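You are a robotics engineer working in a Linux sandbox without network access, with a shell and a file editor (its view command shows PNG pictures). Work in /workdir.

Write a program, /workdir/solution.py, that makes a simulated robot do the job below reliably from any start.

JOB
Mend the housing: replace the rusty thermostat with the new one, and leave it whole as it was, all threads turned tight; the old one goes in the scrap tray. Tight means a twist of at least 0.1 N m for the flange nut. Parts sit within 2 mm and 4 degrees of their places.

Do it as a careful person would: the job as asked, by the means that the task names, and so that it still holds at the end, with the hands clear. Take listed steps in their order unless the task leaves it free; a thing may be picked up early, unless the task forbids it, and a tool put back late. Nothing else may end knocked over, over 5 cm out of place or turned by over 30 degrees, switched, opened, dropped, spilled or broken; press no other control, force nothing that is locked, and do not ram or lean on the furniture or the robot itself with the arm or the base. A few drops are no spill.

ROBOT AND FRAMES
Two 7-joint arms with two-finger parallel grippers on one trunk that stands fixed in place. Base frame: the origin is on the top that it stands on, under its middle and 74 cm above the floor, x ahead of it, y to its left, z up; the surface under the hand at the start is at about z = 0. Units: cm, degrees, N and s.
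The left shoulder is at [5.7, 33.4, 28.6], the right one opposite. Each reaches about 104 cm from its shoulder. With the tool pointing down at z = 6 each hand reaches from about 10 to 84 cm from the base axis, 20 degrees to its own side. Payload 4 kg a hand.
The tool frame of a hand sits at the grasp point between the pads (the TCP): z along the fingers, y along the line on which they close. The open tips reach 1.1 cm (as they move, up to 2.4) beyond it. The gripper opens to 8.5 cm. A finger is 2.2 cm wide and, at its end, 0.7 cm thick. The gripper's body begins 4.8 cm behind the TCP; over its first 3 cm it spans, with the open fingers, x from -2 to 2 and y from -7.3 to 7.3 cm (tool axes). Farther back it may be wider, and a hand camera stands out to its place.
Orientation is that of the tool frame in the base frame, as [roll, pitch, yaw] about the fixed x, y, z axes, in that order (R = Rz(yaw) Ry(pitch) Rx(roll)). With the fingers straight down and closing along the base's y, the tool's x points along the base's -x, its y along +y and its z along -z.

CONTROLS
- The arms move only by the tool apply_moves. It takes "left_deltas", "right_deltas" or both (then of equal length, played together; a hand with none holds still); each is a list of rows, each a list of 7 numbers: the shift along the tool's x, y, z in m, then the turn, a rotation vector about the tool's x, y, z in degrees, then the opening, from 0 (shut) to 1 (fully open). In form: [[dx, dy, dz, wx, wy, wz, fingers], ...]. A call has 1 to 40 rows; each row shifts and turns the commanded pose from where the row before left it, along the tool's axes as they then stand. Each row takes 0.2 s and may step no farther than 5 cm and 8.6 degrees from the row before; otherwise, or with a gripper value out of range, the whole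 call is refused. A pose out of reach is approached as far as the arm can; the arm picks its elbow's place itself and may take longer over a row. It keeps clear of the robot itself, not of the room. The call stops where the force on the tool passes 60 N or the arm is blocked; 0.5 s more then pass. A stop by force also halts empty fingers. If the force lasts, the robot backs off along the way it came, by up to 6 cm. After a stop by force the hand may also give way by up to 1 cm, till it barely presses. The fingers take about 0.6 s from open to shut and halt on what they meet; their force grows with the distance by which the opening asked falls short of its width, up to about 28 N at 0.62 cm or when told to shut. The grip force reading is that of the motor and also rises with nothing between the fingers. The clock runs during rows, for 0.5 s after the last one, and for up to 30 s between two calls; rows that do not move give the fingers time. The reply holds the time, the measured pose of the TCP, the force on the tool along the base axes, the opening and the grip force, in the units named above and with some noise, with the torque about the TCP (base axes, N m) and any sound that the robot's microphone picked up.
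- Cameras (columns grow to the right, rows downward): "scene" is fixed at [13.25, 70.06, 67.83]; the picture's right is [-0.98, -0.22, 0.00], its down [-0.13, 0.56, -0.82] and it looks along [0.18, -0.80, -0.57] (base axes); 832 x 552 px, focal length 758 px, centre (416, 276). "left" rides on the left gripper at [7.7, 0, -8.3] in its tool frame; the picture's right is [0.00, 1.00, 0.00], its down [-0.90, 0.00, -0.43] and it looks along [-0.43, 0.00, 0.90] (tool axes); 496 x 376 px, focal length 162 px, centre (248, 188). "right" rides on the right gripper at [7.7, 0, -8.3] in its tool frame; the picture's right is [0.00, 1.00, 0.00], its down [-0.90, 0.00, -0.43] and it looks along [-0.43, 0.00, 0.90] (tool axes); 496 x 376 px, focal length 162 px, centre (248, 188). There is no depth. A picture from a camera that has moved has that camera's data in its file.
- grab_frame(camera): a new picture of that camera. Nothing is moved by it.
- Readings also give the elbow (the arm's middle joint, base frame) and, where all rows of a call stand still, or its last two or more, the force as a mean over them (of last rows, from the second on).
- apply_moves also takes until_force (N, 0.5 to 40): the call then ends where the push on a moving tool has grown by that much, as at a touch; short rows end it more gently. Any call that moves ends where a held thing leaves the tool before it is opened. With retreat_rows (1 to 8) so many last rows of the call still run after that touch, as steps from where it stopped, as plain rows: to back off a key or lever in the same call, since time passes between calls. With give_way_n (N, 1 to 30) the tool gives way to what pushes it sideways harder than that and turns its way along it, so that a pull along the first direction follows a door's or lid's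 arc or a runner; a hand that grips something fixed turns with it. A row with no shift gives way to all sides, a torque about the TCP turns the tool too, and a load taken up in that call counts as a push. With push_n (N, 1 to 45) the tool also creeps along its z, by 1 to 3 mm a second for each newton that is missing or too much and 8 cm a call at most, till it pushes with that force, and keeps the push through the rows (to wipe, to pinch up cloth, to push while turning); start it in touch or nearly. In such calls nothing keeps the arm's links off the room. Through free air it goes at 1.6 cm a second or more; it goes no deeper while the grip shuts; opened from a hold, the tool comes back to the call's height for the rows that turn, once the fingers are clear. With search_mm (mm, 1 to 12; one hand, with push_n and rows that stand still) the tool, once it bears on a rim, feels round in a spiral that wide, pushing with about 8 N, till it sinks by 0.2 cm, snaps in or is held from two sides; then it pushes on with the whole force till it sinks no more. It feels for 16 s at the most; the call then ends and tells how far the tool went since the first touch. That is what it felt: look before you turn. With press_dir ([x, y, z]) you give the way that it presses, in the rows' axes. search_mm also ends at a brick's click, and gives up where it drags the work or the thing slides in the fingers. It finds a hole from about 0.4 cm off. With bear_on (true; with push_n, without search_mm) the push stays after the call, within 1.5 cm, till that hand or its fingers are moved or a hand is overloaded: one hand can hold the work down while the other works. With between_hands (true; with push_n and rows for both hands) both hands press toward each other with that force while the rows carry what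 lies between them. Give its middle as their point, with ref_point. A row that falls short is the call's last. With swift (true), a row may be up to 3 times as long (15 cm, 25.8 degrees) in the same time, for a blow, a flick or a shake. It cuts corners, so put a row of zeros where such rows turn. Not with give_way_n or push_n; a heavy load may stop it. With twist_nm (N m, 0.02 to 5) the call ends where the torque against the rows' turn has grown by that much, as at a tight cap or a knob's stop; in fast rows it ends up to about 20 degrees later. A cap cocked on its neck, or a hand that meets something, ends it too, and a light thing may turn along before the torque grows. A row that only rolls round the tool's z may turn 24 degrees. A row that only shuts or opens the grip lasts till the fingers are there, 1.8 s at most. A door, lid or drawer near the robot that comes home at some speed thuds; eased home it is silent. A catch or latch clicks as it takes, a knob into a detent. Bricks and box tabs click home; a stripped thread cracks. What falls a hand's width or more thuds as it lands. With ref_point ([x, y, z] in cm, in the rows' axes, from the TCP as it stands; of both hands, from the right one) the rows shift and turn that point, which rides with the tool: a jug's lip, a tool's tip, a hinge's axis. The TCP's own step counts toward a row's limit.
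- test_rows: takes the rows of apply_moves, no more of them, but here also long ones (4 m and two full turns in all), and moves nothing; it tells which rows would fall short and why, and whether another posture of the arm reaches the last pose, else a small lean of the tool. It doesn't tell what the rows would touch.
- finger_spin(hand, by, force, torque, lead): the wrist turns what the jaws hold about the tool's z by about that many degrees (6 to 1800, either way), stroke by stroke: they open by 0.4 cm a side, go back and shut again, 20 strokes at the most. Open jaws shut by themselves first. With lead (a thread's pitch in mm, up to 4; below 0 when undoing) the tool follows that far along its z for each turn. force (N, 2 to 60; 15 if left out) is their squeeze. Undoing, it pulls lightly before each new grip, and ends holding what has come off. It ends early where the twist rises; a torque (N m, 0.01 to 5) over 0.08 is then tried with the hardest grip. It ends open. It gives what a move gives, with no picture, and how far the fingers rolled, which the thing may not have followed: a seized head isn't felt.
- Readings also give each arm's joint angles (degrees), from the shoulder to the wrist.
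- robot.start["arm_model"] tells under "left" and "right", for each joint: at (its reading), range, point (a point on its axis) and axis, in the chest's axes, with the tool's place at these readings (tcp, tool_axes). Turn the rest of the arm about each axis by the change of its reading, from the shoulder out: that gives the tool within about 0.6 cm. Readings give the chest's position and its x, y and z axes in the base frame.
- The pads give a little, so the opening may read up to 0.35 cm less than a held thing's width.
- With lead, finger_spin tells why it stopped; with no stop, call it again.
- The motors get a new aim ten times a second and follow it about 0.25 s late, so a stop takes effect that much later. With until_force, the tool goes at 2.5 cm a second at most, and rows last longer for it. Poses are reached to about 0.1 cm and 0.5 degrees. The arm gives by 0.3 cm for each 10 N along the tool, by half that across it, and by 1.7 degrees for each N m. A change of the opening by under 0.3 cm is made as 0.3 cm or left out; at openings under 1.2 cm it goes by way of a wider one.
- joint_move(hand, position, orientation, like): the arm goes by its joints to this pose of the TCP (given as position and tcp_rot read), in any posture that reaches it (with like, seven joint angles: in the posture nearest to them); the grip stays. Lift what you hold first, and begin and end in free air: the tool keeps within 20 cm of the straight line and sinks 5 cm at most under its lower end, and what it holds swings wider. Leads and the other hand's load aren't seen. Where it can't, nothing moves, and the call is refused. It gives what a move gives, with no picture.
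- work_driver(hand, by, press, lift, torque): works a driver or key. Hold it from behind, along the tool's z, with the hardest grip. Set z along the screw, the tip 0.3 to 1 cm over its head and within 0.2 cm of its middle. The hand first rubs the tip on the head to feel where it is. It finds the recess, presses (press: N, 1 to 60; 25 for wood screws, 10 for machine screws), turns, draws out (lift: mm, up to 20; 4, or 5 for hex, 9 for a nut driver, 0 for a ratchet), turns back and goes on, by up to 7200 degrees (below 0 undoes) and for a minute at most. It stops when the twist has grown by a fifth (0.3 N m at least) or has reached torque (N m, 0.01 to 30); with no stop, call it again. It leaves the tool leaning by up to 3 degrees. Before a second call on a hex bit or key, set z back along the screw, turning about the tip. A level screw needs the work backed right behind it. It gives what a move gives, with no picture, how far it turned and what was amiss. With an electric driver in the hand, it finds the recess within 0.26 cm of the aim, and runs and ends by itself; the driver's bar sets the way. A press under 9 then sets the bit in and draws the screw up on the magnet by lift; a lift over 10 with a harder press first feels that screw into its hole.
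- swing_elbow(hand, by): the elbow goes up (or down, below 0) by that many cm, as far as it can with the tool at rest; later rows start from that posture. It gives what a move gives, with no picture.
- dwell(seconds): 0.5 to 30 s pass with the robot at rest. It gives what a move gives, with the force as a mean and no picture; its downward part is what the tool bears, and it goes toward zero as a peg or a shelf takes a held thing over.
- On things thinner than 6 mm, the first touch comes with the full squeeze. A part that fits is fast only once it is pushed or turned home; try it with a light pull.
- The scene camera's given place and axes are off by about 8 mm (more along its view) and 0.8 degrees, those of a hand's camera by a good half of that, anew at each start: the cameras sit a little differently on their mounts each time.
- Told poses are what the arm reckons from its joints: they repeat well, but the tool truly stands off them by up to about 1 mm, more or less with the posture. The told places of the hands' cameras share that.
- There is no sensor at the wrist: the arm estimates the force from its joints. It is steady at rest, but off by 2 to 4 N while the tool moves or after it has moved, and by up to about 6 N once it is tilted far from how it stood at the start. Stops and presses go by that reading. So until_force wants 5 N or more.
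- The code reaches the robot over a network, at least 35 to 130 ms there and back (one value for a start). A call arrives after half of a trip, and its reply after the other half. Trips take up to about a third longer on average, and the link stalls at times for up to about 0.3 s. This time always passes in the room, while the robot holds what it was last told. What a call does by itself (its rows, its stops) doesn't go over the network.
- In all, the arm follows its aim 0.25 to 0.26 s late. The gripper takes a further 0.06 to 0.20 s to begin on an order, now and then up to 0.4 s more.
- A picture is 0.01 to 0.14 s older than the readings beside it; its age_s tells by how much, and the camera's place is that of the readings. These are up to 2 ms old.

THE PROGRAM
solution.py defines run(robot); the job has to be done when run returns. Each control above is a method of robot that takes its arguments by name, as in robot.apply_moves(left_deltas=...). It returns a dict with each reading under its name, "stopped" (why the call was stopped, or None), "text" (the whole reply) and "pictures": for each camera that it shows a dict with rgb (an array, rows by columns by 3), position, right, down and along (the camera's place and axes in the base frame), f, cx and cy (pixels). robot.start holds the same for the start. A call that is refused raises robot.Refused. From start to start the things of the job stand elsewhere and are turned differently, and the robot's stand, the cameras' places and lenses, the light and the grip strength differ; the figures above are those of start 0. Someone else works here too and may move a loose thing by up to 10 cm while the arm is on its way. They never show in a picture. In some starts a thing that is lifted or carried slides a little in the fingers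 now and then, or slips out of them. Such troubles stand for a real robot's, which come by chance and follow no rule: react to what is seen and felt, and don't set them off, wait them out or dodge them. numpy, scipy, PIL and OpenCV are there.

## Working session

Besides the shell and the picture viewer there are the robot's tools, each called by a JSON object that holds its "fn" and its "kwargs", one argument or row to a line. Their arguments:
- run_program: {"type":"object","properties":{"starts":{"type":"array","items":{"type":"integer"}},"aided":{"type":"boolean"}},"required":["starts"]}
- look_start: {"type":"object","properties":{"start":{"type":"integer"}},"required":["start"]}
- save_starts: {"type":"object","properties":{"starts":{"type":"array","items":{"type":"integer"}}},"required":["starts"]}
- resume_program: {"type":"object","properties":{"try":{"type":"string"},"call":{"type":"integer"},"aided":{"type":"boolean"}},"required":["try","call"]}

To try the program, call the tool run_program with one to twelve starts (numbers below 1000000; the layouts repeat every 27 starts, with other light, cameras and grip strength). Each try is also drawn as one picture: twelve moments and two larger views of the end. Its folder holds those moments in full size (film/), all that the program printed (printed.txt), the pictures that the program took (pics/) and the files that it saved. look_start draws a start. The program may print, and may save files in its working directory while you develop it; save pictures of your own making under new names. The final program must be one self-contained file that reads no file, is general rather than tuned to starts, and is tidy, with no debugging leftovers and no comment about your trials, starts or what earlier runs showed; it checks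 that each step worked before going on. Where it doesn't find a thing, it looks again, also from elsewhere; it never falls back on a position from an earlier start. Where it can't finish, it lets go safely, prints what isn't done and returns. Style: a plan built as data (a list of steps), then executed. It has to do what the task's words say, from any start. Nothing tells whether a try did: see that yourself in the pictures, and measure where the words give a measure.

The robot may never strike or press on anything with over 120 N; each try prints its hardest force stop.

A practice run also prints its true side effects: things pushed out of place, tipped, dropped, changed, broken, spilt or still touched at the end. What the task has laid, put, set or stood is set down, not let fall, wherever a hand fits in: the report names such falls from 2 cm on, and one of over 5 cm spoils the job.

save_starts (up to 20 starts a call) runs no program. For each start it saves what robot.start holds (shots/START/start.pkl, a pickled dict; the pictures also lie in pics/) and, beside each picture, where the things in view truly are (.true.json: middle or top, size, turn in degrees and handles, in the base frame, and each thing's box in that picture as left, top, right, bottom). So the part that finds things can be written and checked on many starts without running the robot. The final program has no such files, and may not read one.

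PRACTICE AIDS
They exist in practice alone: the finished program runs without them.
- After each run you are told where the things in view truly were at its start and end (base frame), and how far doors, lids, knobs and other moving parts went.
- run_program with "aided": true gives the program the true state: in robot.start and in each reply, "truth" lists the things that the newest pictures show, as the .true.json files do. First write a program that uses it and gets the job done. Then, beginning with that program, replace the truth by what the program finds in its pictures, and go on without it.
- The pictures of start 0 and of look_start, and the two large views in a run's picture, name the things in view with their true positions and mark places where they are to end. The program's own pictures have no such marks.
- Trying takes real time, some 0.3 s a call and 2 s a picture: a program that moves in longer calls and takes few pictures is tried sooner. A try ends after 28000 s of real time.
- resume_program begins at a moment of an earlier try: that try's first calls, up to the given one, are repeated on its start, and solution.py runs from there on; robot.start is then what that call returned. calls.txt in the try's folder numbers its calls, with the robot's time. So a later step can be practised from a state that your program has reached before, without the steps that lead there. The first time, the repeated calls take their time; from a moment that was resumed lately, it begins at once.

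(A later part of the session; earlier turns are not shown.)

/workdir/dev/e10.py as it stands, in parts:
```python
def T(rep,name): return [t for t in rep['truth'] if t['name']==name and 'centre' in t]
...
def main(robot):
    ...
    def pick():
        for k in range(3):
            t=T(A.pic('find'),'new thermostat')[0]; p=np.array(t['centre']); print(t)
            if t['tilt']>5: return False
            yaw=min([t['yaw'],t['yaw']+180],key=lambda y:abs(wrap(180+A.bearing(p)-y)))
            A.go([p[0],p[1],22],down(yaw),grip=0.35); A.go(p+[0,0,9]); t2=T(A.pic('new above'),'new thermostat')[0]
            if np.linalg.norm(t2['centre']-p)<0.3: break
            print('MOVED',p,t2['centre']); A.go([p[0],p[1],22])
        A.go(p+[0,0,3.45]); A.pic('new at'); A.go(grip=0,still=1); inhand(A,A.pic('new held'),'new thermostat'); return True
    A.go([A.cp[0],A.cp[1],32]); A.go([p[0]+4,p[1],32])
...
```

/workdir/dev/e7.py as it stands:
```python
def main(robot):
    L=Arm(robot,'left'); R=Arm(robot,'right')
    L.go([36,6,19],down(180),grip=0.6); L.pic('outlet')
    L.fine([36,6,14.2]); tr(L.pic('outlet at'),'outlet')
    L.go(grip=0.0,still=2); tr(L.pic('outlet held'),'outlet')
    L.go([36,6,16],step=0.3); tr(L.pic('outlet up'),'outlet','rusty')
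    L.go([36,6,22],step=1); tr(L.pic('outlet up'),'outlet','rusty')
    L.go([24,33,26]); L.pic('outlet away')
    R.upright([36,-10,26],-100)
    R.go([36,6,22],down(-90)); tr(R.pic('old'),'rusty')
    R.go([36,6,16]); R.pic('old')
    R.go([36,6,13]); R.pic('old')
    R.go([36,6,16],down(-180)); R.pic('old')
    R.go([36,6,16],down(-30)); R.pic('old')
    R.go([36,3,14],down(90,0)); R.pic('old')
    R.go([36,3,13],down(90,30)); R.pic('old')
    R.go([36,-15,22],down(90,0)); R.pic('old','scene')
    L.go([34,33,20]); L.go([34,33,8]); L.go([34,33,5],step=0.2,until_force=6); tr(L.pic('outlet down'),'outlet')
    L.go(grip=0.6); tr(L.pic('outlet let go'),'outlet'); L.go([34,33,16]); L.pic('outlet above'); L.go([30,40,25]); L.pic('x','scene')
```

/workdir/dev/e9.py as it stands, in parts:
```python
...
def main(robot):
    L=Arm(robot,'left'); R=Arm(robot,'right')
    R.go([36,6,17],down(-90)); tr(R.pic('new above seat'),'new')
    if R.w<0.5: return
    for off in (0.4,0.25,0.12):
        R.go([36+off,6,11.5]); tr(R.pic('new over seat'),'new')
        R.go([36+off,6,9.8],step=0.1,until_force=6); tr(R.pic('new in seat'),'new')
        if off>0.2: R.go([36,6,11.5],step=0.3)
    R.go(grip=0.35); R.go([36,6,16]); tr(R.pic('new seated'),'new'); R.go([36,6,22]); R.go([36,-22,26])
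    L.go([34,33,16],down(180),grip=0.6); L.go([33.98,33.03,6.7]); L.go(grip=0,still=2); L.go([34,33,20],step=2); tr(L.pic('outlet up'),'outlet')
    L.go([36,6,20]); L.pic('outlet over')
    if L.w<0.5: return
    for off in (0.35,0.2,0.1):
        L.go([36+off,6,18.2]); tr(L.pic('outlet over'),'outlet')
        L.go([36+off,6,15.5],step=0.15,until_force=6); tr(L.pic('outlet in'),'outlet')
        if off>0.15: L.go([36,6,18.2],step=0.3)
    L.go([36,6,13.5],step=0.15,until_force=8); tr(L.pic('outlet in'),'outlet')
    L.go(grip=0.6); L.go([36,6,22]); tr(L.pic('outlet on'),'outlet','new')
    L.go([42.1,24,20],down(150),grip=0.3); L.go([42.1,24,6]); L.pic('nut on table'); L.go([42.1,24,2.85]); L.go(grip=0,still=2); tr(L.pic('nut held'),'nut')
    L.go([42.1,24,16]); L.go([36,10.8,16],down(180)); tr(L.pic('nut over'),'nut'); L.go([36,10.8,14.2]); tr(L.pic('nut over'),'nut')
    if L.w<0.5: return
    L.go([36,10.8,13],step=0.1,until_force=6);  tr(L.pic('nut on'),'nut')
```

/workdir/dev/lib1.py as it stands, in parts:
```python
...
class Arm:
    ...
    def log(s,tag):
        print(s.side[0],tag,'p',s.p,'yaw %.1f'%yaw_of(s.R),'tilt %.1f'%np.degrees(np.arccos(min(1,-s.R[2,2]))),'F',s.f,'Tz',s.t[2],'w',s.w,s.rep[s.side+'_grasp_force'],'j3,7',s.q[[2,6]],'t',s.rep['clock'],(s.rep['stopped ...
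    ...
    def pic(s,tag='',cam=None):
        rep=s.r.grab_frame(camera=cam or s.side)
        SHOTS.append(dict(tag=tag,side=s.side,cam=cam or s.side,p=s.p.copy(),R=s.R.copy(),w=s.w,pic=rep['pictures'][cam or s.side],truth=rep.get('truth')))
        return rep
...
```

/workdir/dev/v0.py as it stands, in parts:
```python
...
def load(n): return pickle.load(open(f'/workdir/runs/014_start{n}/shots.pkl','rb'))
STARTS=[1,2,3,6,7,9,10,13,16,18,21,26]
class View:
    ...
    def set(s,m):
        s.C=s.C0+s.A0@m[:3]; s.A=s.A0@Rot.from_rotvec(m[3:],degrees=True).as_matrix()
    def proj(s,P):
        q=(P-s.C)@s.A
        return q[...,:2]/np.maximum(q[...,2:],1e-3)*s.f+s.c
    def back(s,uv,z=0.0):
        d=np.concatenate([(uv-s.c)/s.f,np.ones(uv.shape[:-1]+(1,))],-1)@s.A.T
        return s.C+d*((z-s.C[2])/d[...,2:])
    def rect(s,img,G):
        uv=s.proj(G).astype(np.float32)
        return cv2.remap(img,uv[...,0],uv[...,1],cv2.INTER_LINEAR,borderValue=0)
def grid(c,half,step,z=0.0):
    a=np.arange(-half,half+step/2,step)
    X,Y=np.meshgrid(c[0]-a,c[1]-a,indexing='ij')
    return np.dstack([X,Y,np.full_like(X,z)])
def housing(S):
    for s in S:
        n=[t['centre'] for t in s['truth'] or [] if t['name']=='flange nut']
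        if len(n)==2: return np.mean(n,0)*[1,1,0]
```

View /workdir/dev/s1.png

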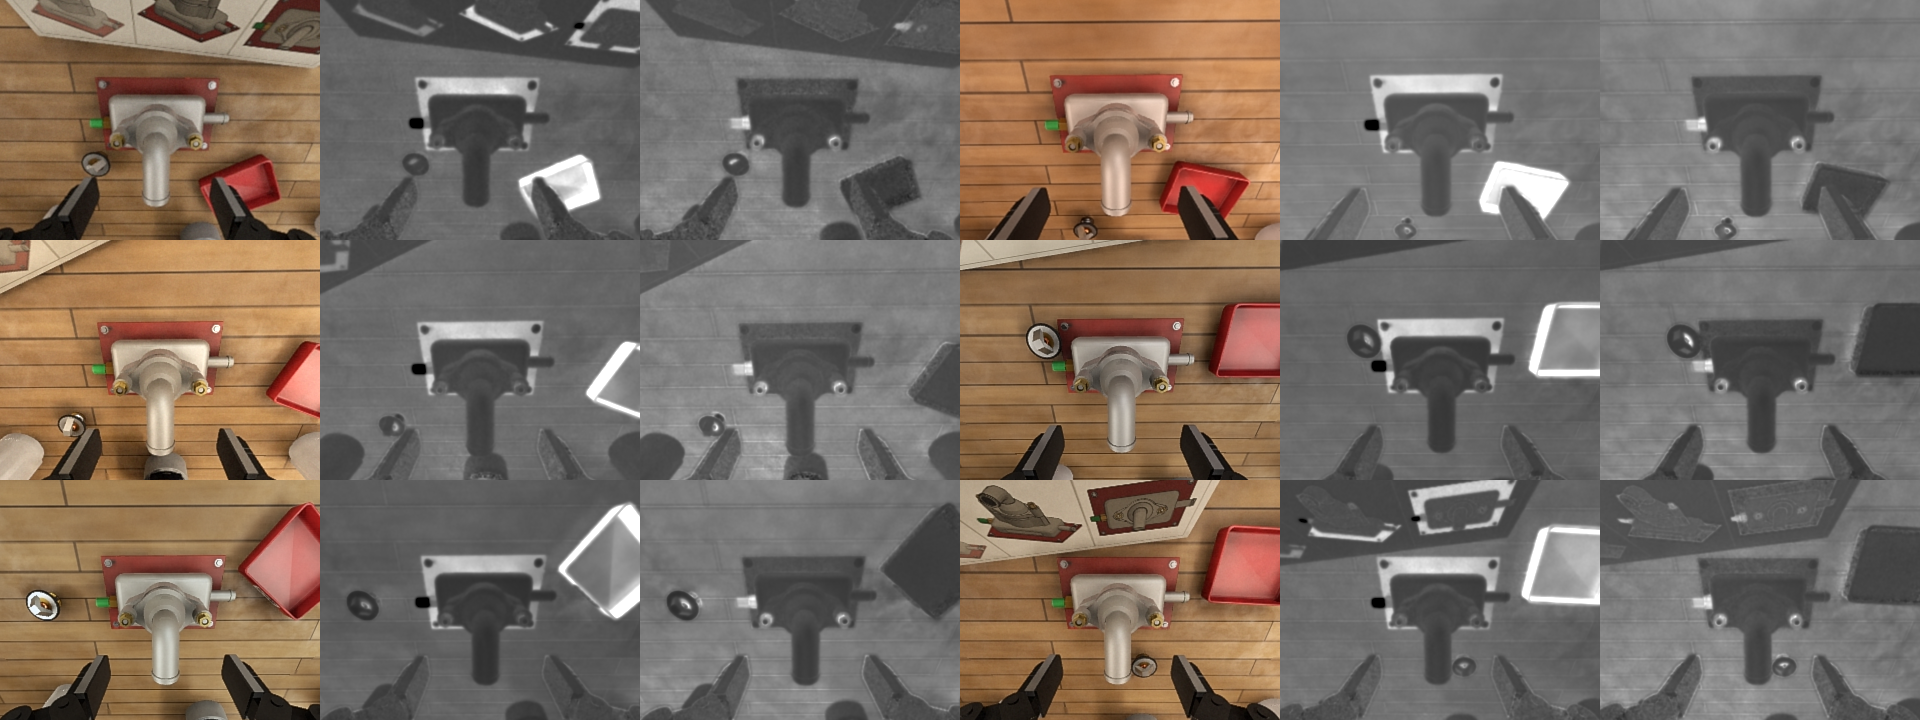

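```bash
cd /workdir && cat >> dev/v0.py <<'E'
def channels(v):
    L=np.log(cv2.GaussianBlur(v.rgb,(0,0),0.7)+8)
    u=L[...,0]-L[...,1]; w=L[...,1]-L[...,2]
    guess=(abs(u-0.27)<0.14)&(abs(w-0.36)<0.14)&(L[...,1]>3.9)
    v.u=u-np.median(u[guess]); v.w=w-np.median(w[guess])
    v.lum=np.log(v.rgb.mean(2)+8); v.lum-=np.median(v.lum[guess])
    v.wood=((abs(v.u)<0.11)&(abs(v.w)<0.13)&(v.lum>-0.9)).astype(np.float32)
def calibrate(views,c,verbose=False,step=0.15,win=21):
    G=grid(c,27,step); m=np.zeros(6)
    for rnd,levels in enumerate((2,0,0)):
        flat=[]
        for v in views:
            v.set(m)
            I=v.rect(v.lum,G); ok=v.rect(cv2.GaussianBlur(v.wood,(0,0),1),G)>0.6
            ok&=np.linalg.norm(G-v.C,axis=2)<1.6*v.C[2]
            k=ok.astype(np.float32)
            B=cv2.GaussianBlur(I,(0,0),1.0)-cv2.GaussianBlur(I*k,(0,0),5)/(cv2.GaussianBlur(k,(0,0),5)+1e-4)
            flat.append((np.clip(128+400*B*ok,0,255).astype(np.uint8),cv2.erode(ok.astype(np.uint8),np.ones((win,win)))))
        pairs=[]
        for i,a in enumerate(views):
            for j in range(i):
                p=cv2.goodFeaturesToTrack(flat[i][0],60,0.08,12,mask=flat[i][1]&flat[j][1],blockSize=11)
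                if p is None: continue
                q,st,err=cv2.calcOpticalFlowPyrLK(flat[i][0],flat[j][0],p,None,winSize=(win,win),maxLevel=levels)
                p,q=p[st[:,0]>0,0],q[st[:,0]>0,0]
                W=lambda x:np.c_[G[0,0,0]-x[:,1]*step,G[0,0,1]-x[:,0]*step,0*x[:,0]]
                pairs.append((a,a.proj(W(p)),views[j],views[j].proj(W(q))))
        def res(m):
            for v in views: v.set(m)
            return np.concatenate([(a.back(p)-b.back(q))[:,:2].ravel() for a,p,b,q in pairs])
        r=least_squares(res,m,loss='cauchy',f_scale=0.15 if rnd==0 else 0.04); m=r.x
        if verbose: print('   ',rnd,m,len(r.fun)//2,np.median(abs(r.fun)))
    for v in views: v.set(m)
    return m,np.median(abs(r.fun)),len(r.fun)//2,flat
E
python3 - <<'E'
import sys,time; sys.path.insert(0,'dev')
from v0 import *
M={}
for n in STARTS:
    S=load(n); h=housing(S)
    for side in ('left','right'):
        cal=[s for s in S if s['tag']=='cal' and s['side']==side]
        V=[View(s['pic']) for s in cal]
        for v in V: channels(v)
        t=time.time(); m,e,k,flat=calibrate(V,h); M[n,side]=m
        out=f'{n} {side} {m} med {e:.3f} n {k} '
        for sub in ([0,1,2,4,5],):
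            m2,e,k,_=calibrate([V[i] for i in sub],h); out+=f' | d {m2-m} {e:.3f} {k}'
        print(out)
pickle.dump(M,open('dev/out/mounts.pkl','wb'))
cv2.imwrite('dev/s1.png',np.vstack([np.hstack([f[0] for f in flat[:4]]),np.hstack([f[0] for f in flat[4:8]])]))
E
```

```text
1 left [ 0.383 -0.066 -0.512  0.158  0.16  -0.314] med 0.020 n 171  | d [ 1.209  0.202 -0.082  0.062 -3.747  7.858] 0.016 38
1 right [-0.015 -0.57  -0.635  0.242  0.121 -0.148] med 0.020 n 193  | d [-0.368  0.004  0.22   0.053  1.067 -2.138] 0.017 43
2 left [ 0.298 -0.628 -0.026  0.492 -0.66   0.316] med 0.025 n 169  | d [-0.468 -0.043  0.201 -0.028  1.31  -2.583] 0.017 41
2 right [ 0.389  0.48  -0.184 -0.147  0.354 -0.291] med 0.024 n 266  | d [-1.466  0.084  0.024  0.038  4.88  -9.928] 0.025 44
3 left [-0.256 -0.42   0.54  -0.393  0.135 -0.001] med 0.014 n 218  | d [ 0.875  0.033  0.007  0.015 -2.862  6.096] 0.015 46
3 right [ 0.231  0.607  0.083 -0.235 -0.005 -0.015] med 0.028 n 210  | d [ -1.92    0.212   0.165   0.087   6.636 -13.773] 0.010 39
6 left [ 0.002 -0.108  0.353 -0.07   0.142  0.435] med 0.013 n 191  | d [ 1.155  0.059  0.159 -0.026 -3.84   8.176] 0.011 36
6 right [ 0.164  0.241 -1.061 -0.755 -0.18   0.036] med 0.022 n 272  | d [ 1.456  0.199 -0.156 -0.007 -4.599  9.448] 0.014 54
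7 left [-0.462  0.231 -0.494  0.126  0.02   0.479] med 0.027 n 227  | d [ 1.159 -0.039  0.041 -0.085 -3.786  8.178] 0.012 47
7 right [ 0.197  0.122  0.646  0.034 -0.044 -0.177] med 0.032 n 264  | d [ -2.519   0.308   0.274  -0.034   8.452 -17.403] 0.020 47
9 left [ 0.262 -0.046 -0.181  0.197 -0.036  0.285] med 0.016 n 254  | d [-0.981  0.023  0.169  0.046  3.108 -6.516] 0.014 52
9 right [ 0.322  0.043 -0.104  0.243 -0.24   0.239] med 0.017 n 314  | d [-0.243  0.013 -0.107 -0.012  0.758 -1.578] 0.009 69
10 left [ 0.03  -0.072 -0.262  0.241 -0.083 -0.263] med 0.014 n 252  | d [ 0.329 -0.018  0.016 -0.036 -1.057  2.307] 0.011 53
10 right [-0.061 -0.102 -0.309  0.042 -0.201  0.076] med 0.025 n 340  | d [-0.798  0.079 -0.324 -0.071  2.487 -5.361] 0.014 74
13 left [ 0.435 -0.344  1.17   0.04   0.084  0.784] med 0.029 n 252  | d [ 0.671  0.08  -0.054  0.002 -2.169  4.44 ] 0.025 55
13 right [ 0.22  -0.135 -0.515 -0.33   0.122 -0.308] med 0.024 n 284  | d [-0.212 -0.066 -0.037 -0.107  0.623 -1.259] 0.012 65
16 left [-0.163 -0.453 -0.025 -0.164 -0.042  0.342] med 0.026 n 124  | d [ 0.505 -0.025  0.031 -0.04  -1.586  3.459] 0.007 23
16 right [-0.317 -0.052  0.106  0.047 -0.246  0.557] med 0.030 n 114  | d [ -2.008   0.335  -0.041  -0.042   6.474 -13.587] 0.013 24
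18 left [-0.113 -0.295 -0.747  0.026 -0.061  0.075] med 0.013 n 198  | d [ 2.235  0.23   0.077 -0.028 -6.71  14.088] 0.008 43
18 right [ 0.172 -0.04  -0.384  0.156  0.512 -0.229] med 0.025 n 229  | d [ 0.068  0.021  0.13   0.046 -0.312  0.959] 0.016 44
21 left [ 0.389 -0.11   0.006  0.475  0.021  0.568] med 0.024 n 202  | d [ 0.11   0.038 -0.037  0.038 -0.338  0.705] 0.020 44
21 right [ 0.363 -0.389 -0.043 -0.134  0.618 -0.333] med 0.013 n 195  | d [ 0.704  0.042  0.029 -0.037 -2.179  4.548] 0.010 57
26 left [ 0.196  0.045 -0.977 -0.236  0.027 -0.35 ] med 0.026 n 179  | d [-1.301  0.038  0.407  0.066  3.908 -7.792] 0.020 38
26 right [ 0.256 -0.311 -0.667 -0.309 -0.487 -0.27 ] med 0.021 n 187  | d [-0.261  0.026  0.145  0.068  0.666 -1.084] 0.013 38
```

View /workdir/dev/s1.png

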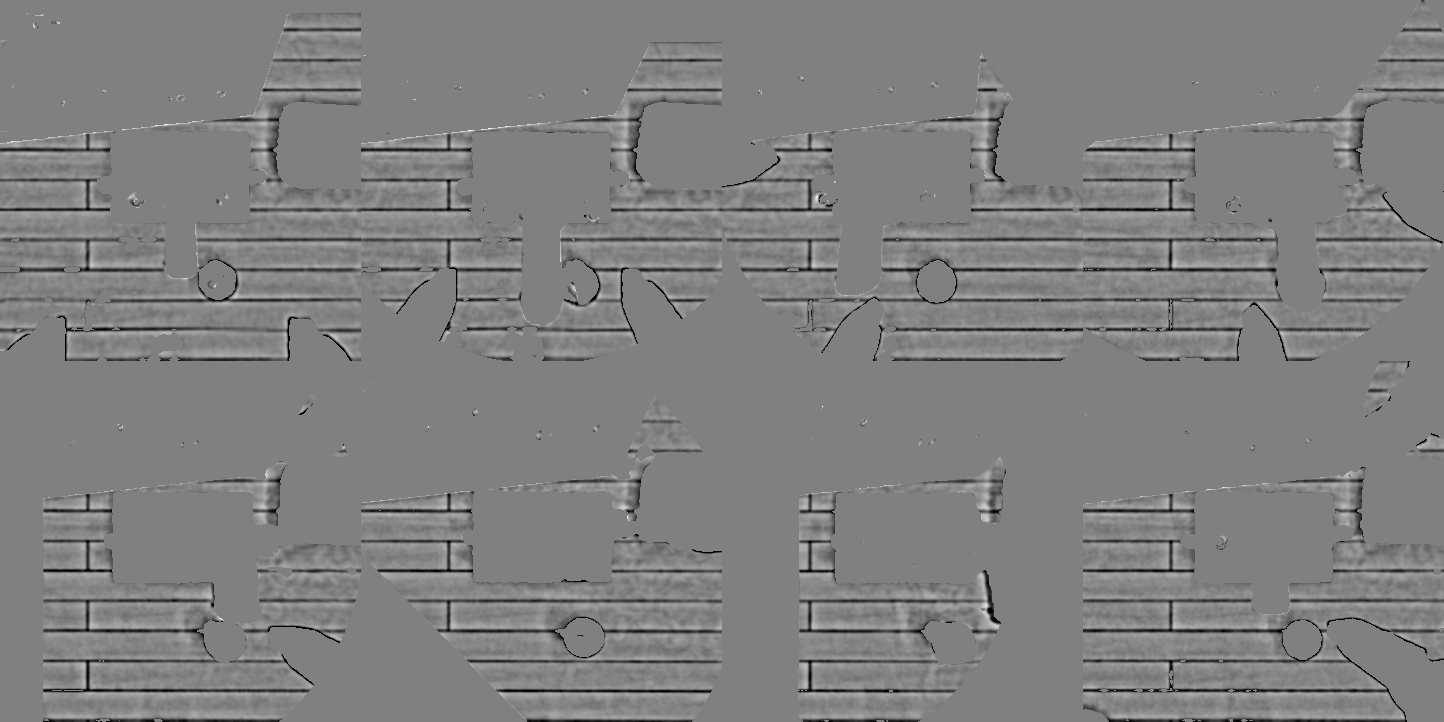

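```bash
cd /workdir && python3 - <<'E'
import sys,time; sys.path.insert(0,'dev')
from v0 import *
M=pickle.load(open('dev/out/mounts.pkl','rb'))
rows=[]
for n,side in [(1,'left'),(2,'right'),(7,'left'),(13,'right')]:
    S=load(n); h=housing(S)
    cal=[s for s in S if s['tag']=='cal' and s['side']==side]
    V=[View(s['pic'],M[n,side]) for s in cal]
    r1=[];r2=[]
    for i in (1,2,4,5,9):
        v=V[i]; channels(v)
        for dy in (4.8,-4.8):
            G=grid(h+[0,dy,0],1.8,0.02,10.6)
            r1.append(v.rect(v.rgb,G)[...,::-1]); r2.append(np.dstack([np.clip(v.rect(v.w,G)*250+110,0,255)]*3))
    rows+= [np.hstack(r1),np.hstack(r2)]
cv2.imwrite('dev/s1.png',np.vstack(rows).astype(np.uint8))
acc=0;accu=0;k=0
for n in STARTS:
  for side in ('left','right'):
    S=load(n); h=housing(S)
    cal=[s for s in S if s['tag']=='cal' and s['side']==side]
    v=View(cal[0]['pic'],M[n,side]); channels(v)
    G=grid(h,14,0.04,0.4); acc=acc+v.rect(v.rgb,G); accu=accu+v.rect(v.u,G); k+=1
im=np.hstack([acc[...,::-1]/k,np.dstack([np.clip(accu/k*250+100,0,255)]*3)]).astype(np.uint8)
for a in range(-14,15):
    p=int((14-a)/0.04)
    for o in (0,701):
        cv2.line(im,(o+p,0),(o+p,8 if a%5 else 18),(0,255,255)); cv2.line(im,(o,p),(o+(8 if a%5 else 18),p),(0,255,255))
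cv2.imwrite('dev/s2.png',im)
E
```

```text
(no output)
```

View /workdir/dev/s1.png

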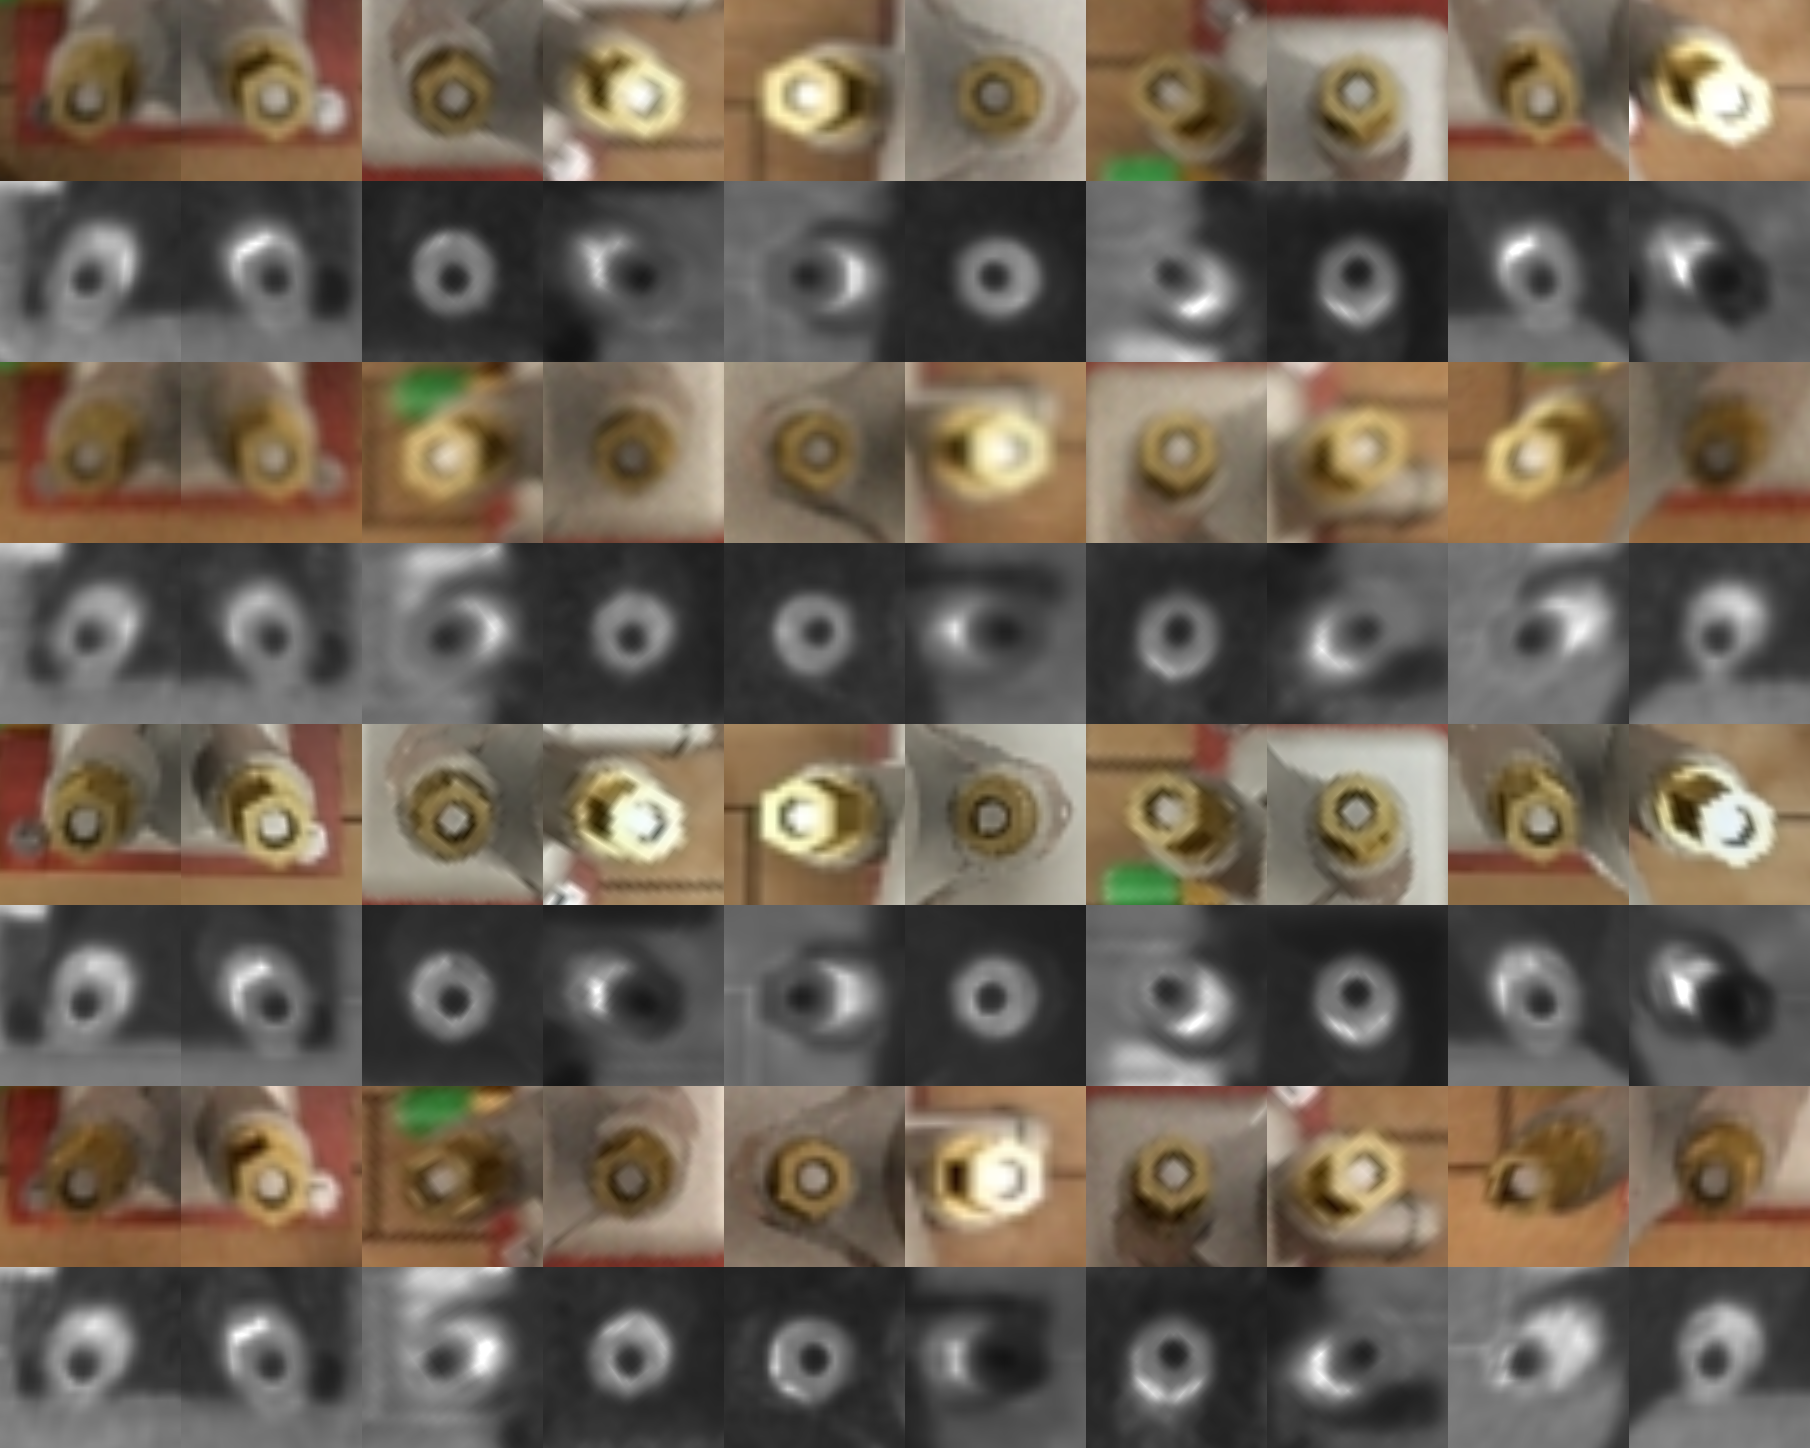

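View /workdir/dev/s2.png

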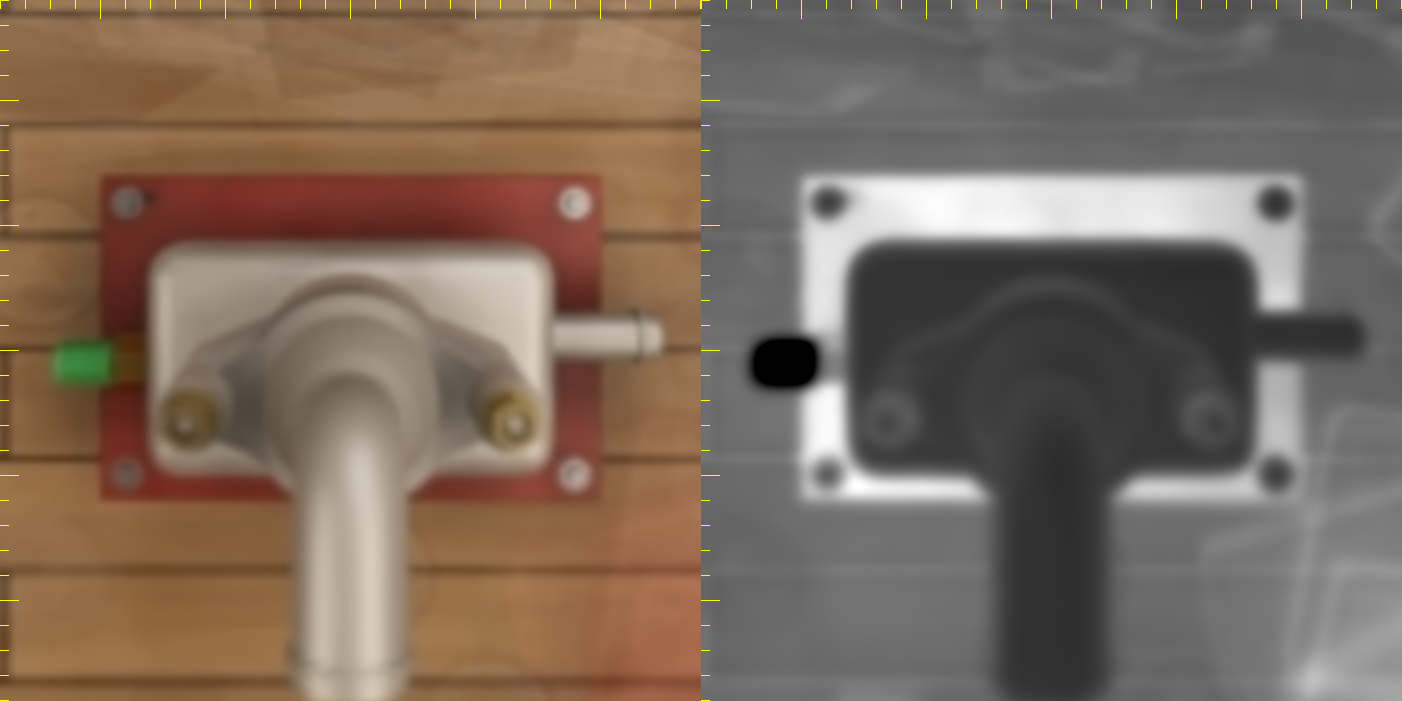

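```bash
mkdir -p /workdir/src && cd /workdir && cat > src/a_base.py <<'E'
"""Change the thermostat of a coolant housing. Lengths are in cm, angles in degrees."""

from dataclasses import dataclass, field
from itertools import product

import cv2
import numpy as np
from scipy.optimize import least_squares
from scipy.spatial.transform import Rotation


# ---------------------------------------------------------------- geometry

def wrap(angle, period=360.0):
    return (angle + period / 2) % period - period / 2


def turned(vector):
    return cv2.Rodrigues(np.radians(np.asarray(vector, float)))[0]


def turn_of(rotation):
    return Rotation.from_matrix(rotation).as_rotvec(degrees=True)


def pose(place=(0, 0, 0), turn=(0, 0, 0)):
    """A 4 x 4 pose from a place and a rotation vector or matrix."""
    result = np.eye(4)
    result[:3, :3] = turn if np.ndim(turn) == 2 else turned(turn)
    result[:3, 3] = place
    return result


def standing(place, yaw=0.0):
    return pose(place, (0, 0, yaw))


def pointing_down(place, yaw=0.0):
    """A tool pose with the fingers down; at yaw 0 the camera is on the side of -x."""
    return standing(place, yaw) @ pose(turn=(0, 180, 0))


def shifted(frame, by):
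    return pose(by) @ frame


def raised(frame, by):
    return shifted(frame, (0, 0, by))


def placed(frame, points):
    return np.asarray(points, float) @ np.swapaxes(frame[..., :3, :3], -1, -2) + (
        frame[..., None, :3, 3] if frame.ndim > 2 else frame[:3, 3])


def yaw_of(frame):
    return np.degrees(np.arctan2(-frame[0, 1], frame[1, 1]))


def tilt_of(frame):
    return np.degrees(np.arccos(np.clip(frame[2, 2], -1, 1)))


def apart(first, second):
    """The distance and the angle between two poses."""
    return (np.linalg.norm(first[:3, 3] - second[:3, 3]),
            np.linalg.norm(turn_of(first[:3, :3].T @ second[:3, :3])))


def ring(radius, centre, count=16):
    angle = np.linspace(0, 2 * np.pi, count, endpoint=False)
    return np.c_[np.cos(angle), np.sin(angle), 0 * angle] * radius + centre
E
cat > dev/v1.py <<'E'
exec(open('/workdir/src/a_base.py').read())
import pickle,time
np.set_printoptions(precision=3,suppress=True,linewidth=200)
def load(n): return pickle.load(open(f'/workdir/runs/014_start{n}/shots.pkl','rb'))
STARTS=[1,2,3,6,7,9,10,13,16,18,21,26]
def housing(S):
    for s in S:
        n=[t['centre'] for t in s['truth'] or [] if t['name']=='flange nut']
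        if len(n)==2: return np.mean(n,0)*[1,1,0]
class View:
    def __init__(s,pic,mount=np.zeros(6)):
        s.rgb=np.asarray(pic['rgb']).astype(np.float32)
        s.told=pose(pic['position'],Rotation.from_matrix(np.array([pic['right'],pic['down'],pic['along']]).T).as_matrix())
        s.f=pic['f']; s.c=np.array([pic['cx'],pic['cy']])-0.5; s.set(mount)
        L=np.log(cv2.GaussianBlur(s.rgb,(0,0),0.7)+8)
        u=L[...,0]-L[...,1]; w=L[...,1]-L[...,2]
        guess=(abs(u-0.27)<0.14)&(abs(w-0.36)<0.14)&(L[...,1]>3.9)
        s.u=u-np.median(u[guess]); s.w=w-np.median(w[guess])
        s.lum=np.log(s.rgb.mean(2)+8); s.lum-=np.median(s.lum[guess])
    def set(s,m): s.T=s.told@pose(m[:3],m[3:])
    def proj(s,P):
        q=(P-s.T[:3,3])@s.T[:3,:3]
        return q[...,:2]/np.maximum(q[...,2:],1e-3)*s.f+s.c
    def rect(s,img,G):
        uv=s.proj(G).astype(np.float32)
        return cv2.remap(img,uv[...,0],uv[...,1],cv2.INTER_LINEAR,borderValue=0)
def grid(c,half,step,z=0.0):
    a=np.arange(-half,half+step/2,step)
    X,Y=np.meshgrid(c[0]-a,c[1]-a,indexing='ij')
    return np.dstack([X,Y,np.full_like(X,z)])
def spot(v,img,c,ri,ro,half):
    best=np.array(c,float)
    for h,st in ((half,0.1),(0.12,0.015)):
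        P=grid(best,h,st,best[2]).reshape(-1,1,3)
        d=v.rect(img,P+ring(ro,(0,0,0)))-v.rect(img,P+ring(ri,(0,0,0)))
        sc=np.tanh(d/0.5).mean(1)-0.5*np.tanh(d/0.5).std(1)
        best=P[sc.argmax(),0]
    return best,sc.max()
MARKS=np.array([[5.9,8.9,.7],[5.9,-8.9,.7],[-4.9,8.9,.7],[-4.9,-8.9,.7],[0,4.8,10.9],[0,-4.8,10.9]])
def observe(V,H,half):
    obs=[]
    for v in V:
        for k,m in enumerate(MARKS):
            c=placed(H,m)
            p,sc=spot(v,v.u,c,0.4,0.95,half) if k<4 else spot(v,v.w,c,0.15,0.55,half*0.8)
            if sc>(0.4 if k<4 else 0.2): obs.append((v,k,v.proj(p),sc))
    return obs
def calib(V,H,marks=MARKS):
    x=np.r_[np.zeros(6),H[:2,3],yaw_of(H)]
    for half,fs in ((1.3,1.5),(0.4,0.4)):
        obs=observe(V,standing((*x[6:8],0),x[8]),half)
        def res(x):
            for v in V: v.set(x[:6])
            P=placed(standing((*x[6:8],0),x[8]),marks)
            return np.r_[np.concatenate([v.proj(P[k])-uv for v,k,uv,sc in obs]),x[:6]*0.2]
        r=least_squares(res,x,loss='cauchy',f_scale=fs); x=r.x; res(x)
    return x,obs,r.fun[:-6].reshape(-1,2)
E
python3 - <<'E'
exec(open('dev/v1.py').read())
M=pickle.load(open('dev/out/mounts.pkl','rb')); M2={}
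allobs=[]
for n in STARTS:
    S=load(n); h=housing(S)
    for side in ('left','right'):
        cal=[s for s in S if s['tag']=='cal' and s['side']==side]
        V=[View(s['pic']) for i,s in enumerate(cal) if i in (0,1,2,3,4,5,9,10)]
        x,obs,r=calib(V,standing(h+[0.3,-0.3,0],0)); M2[n,side]=x[:6]
        k=np.array([o[1] for o in obs])
        # error of a point near the fingertips, in the tool frame, between the two calibrations
        pc=np.array([0,3.9,13.6]); d=placed(pose(x[:3],x[3:6]),pc)-placed(pose(M[n,side][:3],M[n,side][3:]),pc)
        print(n,side[0],'dm',x[:6]-M[n,side],'H',x[6:8]-h[:2],'%.2f'%x[8],'n',(k<4).sum(),(k>=4).sum(),'res %.2f %.2f'%(np.median(np.linalg.norm(r[k<4],axis=1)),np.median(np.linalg.norm(r[k>=4],axis=1))),'d',d)
        allobs.append((V,x,obs))
pickle.dump(M2,open('dev/out/mounts2.pkl','wb'))
# refine the marks' geometry over all data
def res(g):
    marks=np.array([[g[0],g[2],g[3]],[g[0],-g[2],g[3]],[g[1],g[2],g[3]],[g[1],-g[2],g[3]],[0,g[4],g[5]],[0,-g[4],g[5]]]); out=[]
    for V,x,obs in allobs:
        P=placed(standing((*x[6:8],0),x[8]),marks); out+=[v.proj(P[k])-uv for v,k,uv,sc in obs]
    return np.concatenate(out)
print(least_squares(res,[5.9,-4.9,8.9,.7,4.8,10.9],loss='cauchy',f_scale=0.4).x)
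E
```

```text
1 l dm [-0.016  0.161 -0.203  0.165  0.025  0.008] H [-0.094  0.002] 0.05 n 24 15 res 0.25 0.21 d [-0.01   0.121 -0.192]
1 r dm [ 0.042  0.123 -0.213  0.13  -0.049 -0.092] H [-0.029  0.006] 0.16 n 21 14 res 0.32 0.17 d [ 0.036  0.092 -0.205]
2 l dm [-0.019  0.011 -0.268 -0.133 -0.05   0.145] H [0.063 0.001] -0.18 n 23 16 res 0.31 0.31 d [-0.041  0.043 -0.277]
2 r dm [-0.012  0.114 -0.218  0.111  0.007 -0.014] H [-0.005 -0.013] -0.00 n 21 14 res 0.43 0.21 d [-0.009  0.088 -0.211]
3 l dm [ 0.029  0.069 -0.108  0.034 -0.114  0.128] H [-0.029 -0.143] -0.16 n 23 14 res 0.31 0.25 d [-0.007  0.061 -0.106]
3 r dm [-0.018  0.144 -0.187  0.113 -0.009  0.005] H [ 0.046 -0.023] -0.08 n 25 14 res 0.29 0.30 d [-0.02   0.117 -0.179]
6 l dm [-0.008  0.068 -0.204 -0.021 -0.008  0.059] H [-0.028  0.059] -0.02 n 23 16 res 0.34 0.27 d [-0.014  0.073 -0.206]
6 r dm [ 0.057  0.087 -0.169  0.031 -0.134  0.026] H [ 0.01  -0.039] -0.14 n 24 15 res 0.29 0.27 d [ 0.023  0.08  -0.167]
7 l dm [ 0.044  0.048 -0.177 -0.032 -0.081 -0.   ] H [-0.045  0.017] -0.21 n 23 15 res 0.21 0.27 d [ 0.025  0.056 -0.179]
7 r dm [ 0.064  0.098 -0.257 -0.005 -0.146  0.112] H [-0.    -0.038] -0.27 n 24 16 res 0.27 0.38 d [ 0.022  0.1   -0.258]
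9 l dm [-0.022  0.11  -0.172  0.091  0.008  0.065] H [ 0.092 -0.036] -0.08 n 23 15 res 0.30 0.21 d [-0.025  0.088 -0.166]
9 r dm [ 0.04   0.095 -0.226  0.01  -0.094  0.137] H [ 0.033 -0.016] -0.08 n 23 16 res 0.21 0.27 d [ 0.009  0.092 -0.226]
10 l dm [-0.009  0.093 -0.201  0.015  0.023  0.041] H [ 0.002 -0.089] -0.23 n 23 16 res 0.22 0.23 d [-0.007  0.089 -0.2  ]
10 r dm [ 0.004  0.093 -0.25   0.027  0.011  0.069] H [-0.065  0.019] -0.14 n 23 16 res 0.23 0.24 d [ 0.002  0.086 -0.248]
13 l dm [-0.054  0.133 -0.204  0.104  0.054  0.184] H [ 0.028 -0.073] -0.27 n 23 16 res 0.27 0.30 d [-0.054  0.108 -0.197]
13 r dm [ 0.01   0.1   -0.147  0.065  0.005 -0.081] H [-0.02   0.073] 0.09 n 23 14 res 0.20 0.28 d [ 0.017  0.085 -0.143]
16 l dm [ 0.039  0.057 -0.123  0.007 -0.02  -0.115] H [-0.06  -0.071] -0.00 n 23 16 res 0.25 0.32 d [ 0.042  0.055 -0.123]
16 r dm [ 0.035  0.085 -0.349 -0.006 -0.057  0.028] H [-0.08   0.038] -0.26 n 25 16 res 0.32 0.32 d [ 0.019  0.086 -0.35 ]
18 l dm [-0.01   0.105 -0.208  0.057 -0.014  0.06 ] H [0.017 0.07 ] -0.21 n 23 16 res 0.29 0.26 d [-0.018  0.092 -0.204]
18 r dm [-0.03   0.115 -0.203  0.085  0.045 -0.089] H [-0.024 -0.036] 0.05 n 22 15 res 0.32 0.34 d [-0.013  0.095 -0.198]
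21 l dm [-0.074  0.019  0.085  0.007  0.107  0.205] H [ 0.056 -0.012] -0.44 n 24 16 res 0.41 0.37 d [-0.063  0.017  0.085]
21 r dm [ 0.13   0.113 -0.355  0.016 -0.352  0.466] H [0.014 0.038] -0.38 n 17 12 res 0.17 0.31 d [ 0.015  0.109 -0.353]
26 l dm [ 0.023  0.115 -0.059  0.123 -0.046  0.077] H [0.105 0.04 ] -0.03 n 24 15 res 0.24 0.30 d [ 0.007  0.086 -0.051]
26 r dm [-0.006  0.088 -0.2    0.019  0.011  0.064] H [ 0.066 -0.064] -0.16 n 23 15 res 0.25 0.24 d [-0.008  0.083 -0.198]
[ 5.898 -4.846  8.876  0.79   4.795 10.899]
```

```bash
cd /workdir && python3 - <<'E'
exec(open('dev/v1.py').read())
M=pickle.load(open('dev/out/mounts.pkl','rb'))
print('mean table mount',np.mean(list(M.values()),0),np.std(list(M.values()),0))
data=[]
for n in STARTS:
    S=load(n); h=housing(S)
    for side in ('left','right'):
        cal=[s for s in S if s['tag']=='cal' and s['side']==side]
        V=[View(s['pic'],M[n,side]) for s in cal]
        data.append((V,h,observe(V,standing(h),0.4),M[n,side]))
marks=MARKS.copy()
for k in range(6):
    r=least_squares(lambda g:np.concatenate([v.proj(h+g)-uv for V,h,obs,m in data for v,kk,uv,sc in obs if kk==k]),MARKS[k],loss='cauchy',f_scale=0.5); marks[k]=r.x
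    print(k,r.x,len(r.fun)//2,np.median(abs(r.fun)))
# free bundle: mounts free, the marks' geometry free, housing xy free; the tilted views fix the height
X=[np.r_[m,h[:2],0] for V,h,obs,m in data]
def one(x,d,marks):
    V,h,obs,m=d
    for v in V: v.set(x[:6])
    P=placed(standing((*x[6:8],0),x[8]),marks)
    return np.concatenate([v.proj(P[k])-uv for v,k,uv,sc in obs])
for dz in (-0.3,-0.15,0,0.15,0.3):
    c=0
    for i,d in enumerate(data[::2]): c+=least_squares(one,X[2*i],args=(d,marks+[0,0,dz]),loss='cauchy',f_scale=0.4).cost
    print('dz',dz,c)
for sc in (0.99,0.995,1,1.005,1.01):
    c=0
    for i,d in enumerate(data[::2]): c+=least_squares(one,X[2*i],args=(d,np.r_[marks[:4]*[sc,sc,1],marks[4:]]),loss='cauchy',f_scale=0.4).cost
    print('scale',sc,c)
E
```

```text
mean table mount [ 0.122 -0.099 -0.176 -0.011  0.001  0.062] [0.242 0.297 0.505 0.279 0.27  0.335]
0 [5.884 8.846 0.548] 237 0.30782629530388306
1 [ 5.869 -8.889  0.638] 244 0.3095354214915176
2 [-4.868  8.851  0.47 ] 155 0.23052983821648354
3 [-4.879 -8.886  0.57 ] 155 0.31460478646265244
4 [-0.017  4.78  10.68 ] 247 0.3411026901458314
5 [-0.017 -4.8   10.657] 234 0.3539995671739007
dz -0.3 38.869525464431334
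dz -0.15 29.334434998191412
dz 0 23.910389930716434
dz 0.15 26.98663817805903
dz 0.3 35.896657377421995
scale 0.99 37.99894546736529
scale 0.995 26.682320940805873
scale 1 23.910389930716434
scale 1.005 30.732801212547827
scale 1.01 43.26007505240532
```

```bash
cd /workdir && sed -i 's/^MARKS=.*/MARKS=np.array([[5.88,8.87,.55],[5.88,-8.87,.55],[-4.87,8.87,.55],[-4.87,-8.87,.55],[0,4.8,10.68],[0,-4.8,10.68]])/' dev/v1.py && python3 - <<'E'
exec(open('dev/v1.py').read())
M=pickle.load(open('dev/out/mounts.pkl','rb')); M2={}; D=[]
for n in STARTS:
    S=load(n); h=housing(S)
    for side in ('left','right'):
        cal=[s for s in S if s['tag']=='cal' and s['side']==side]
        V=[View(s['pic']) for i,s in enumerate(cal) if i in (0,1,2,3,4,5,9,10)]
        x,obs,r=calib(V,standing(h+[0.3,-0.3,0],0)); M2[n,side]=x[:6]
        pc=np.array([0,3.9,13.6]); d=placed(pose(x[:3],x[3:6]),pc)-placed(pose(M[n,side][:3],M[n,side][3:]),pc)
        D.append(np.r_[d,x[6:8]-h[:2],x[8]])
print(np.mean(D,0),np.std(D,0))
# start 0
S=sum([pickle.load(open(f'runs/{r}_start0/shots.pkl','rb')) for r in ('009','010','011','013')],[])
pickle.dump(S,open('dev/out/s0.pkl','wb'))
for side in ('left','right'):
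    V=[View(s['pic']) for s in S if s['cam']==side]
    m=np.zeros(6); H=standing((36,6,0))
    for half,fs in ((1.2,1.5),(0.4,0.4),(0.3,0.4)):
        obs=[o for o in observe(V,H,half) if o[1]<4 and o[3]>0.55]
        def res(m):
            for v in V: v.set(m)
            P=placed(H,MARKS); return np.concatenate([v.proj(P[k])-uv for v,k,uv,sc in obs])
        r=least_squares(res,m,loss='cauchy',f_scale=fs); m=r.x; res(m)
    print(side,m,len(obs),np.median(abs(r.fun))); M2[0,side]=m
pickle.dump(M2,open('dev/out/mounts2.pkl','wb'))
E
python3 - <<'E'
exec(open('/workdir/dev/v1.py').read())
M=pickle.load(open('/workdir/dev/out/mounts2.pkl','rb'))
S0=pickle.load(open('/workdir/dev/out/s0.pkl','rb'))
# fingers rectified on the tool plane x=+1.1 (y right, z up = toward the tips)
tiles=[]
S=load(7)
items=[(s,M[7,s['cam']]) for s in S if s['tag'] in('new above','new held')]+[(S[6],M[7,'left'])]+[(s,M[0,s['cam']]) for s in S0 if s['tag'] in ('outlet at','new above seat','nut over')][:3]
for s,m in items:
    v=View(s['pic'],m); T=pose(s['p'],s['R'])
    ys=np.arange(-8,8,0.025); zs=np.arange(3.5,-6,-0.025); Y,Z=np.meshgrid(ys,zs)
    im=v.rect(v.rgb,placed(T,np.dstack([0*Y+1.1,Y,Z]).reshape(-1,3)).reshape(*Y.shape,3))[...,::-1]
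    im=np.ascontiguousarray(np.clip(255*(im/255)**0.6,0,255).astype(np.uint8))
    for a in range(-8,9): cv2.line(im,(int((a+8)*40),0),(int((a+8)*40),400),(0,255,255) if a else (0,0,255),1)
    for a in range(-6,4): cv2.line(im,(0,int((3.5-a)*40)),(640,int((3.5-a)*40)),(0,255,255) if a else (0,0,255),1)
    cv2.putText(im,'w %.2f'%s['w'],(5,18),0,0.6,(255,0,0),2); tiles.append(im)
cv2.imwrite('/workdir/dev/s1.png',np.vstack([np.hstack(tiles[:3]),np.hstack(tiles[3:6])]))
E
```

```text
[-0.003 -0.018  0.022  0.    -0.012 -0.119] [0.025 0.022 0.087 0.053 0.052 0.142]
left [-0.388  0.43   0.112  0.468  0.005  0.025] 67 0.20987897391487564
right [-0.014 -0.231 -0.652  0.297 -0.102 -0.272] 73 0.4110938299706106
```

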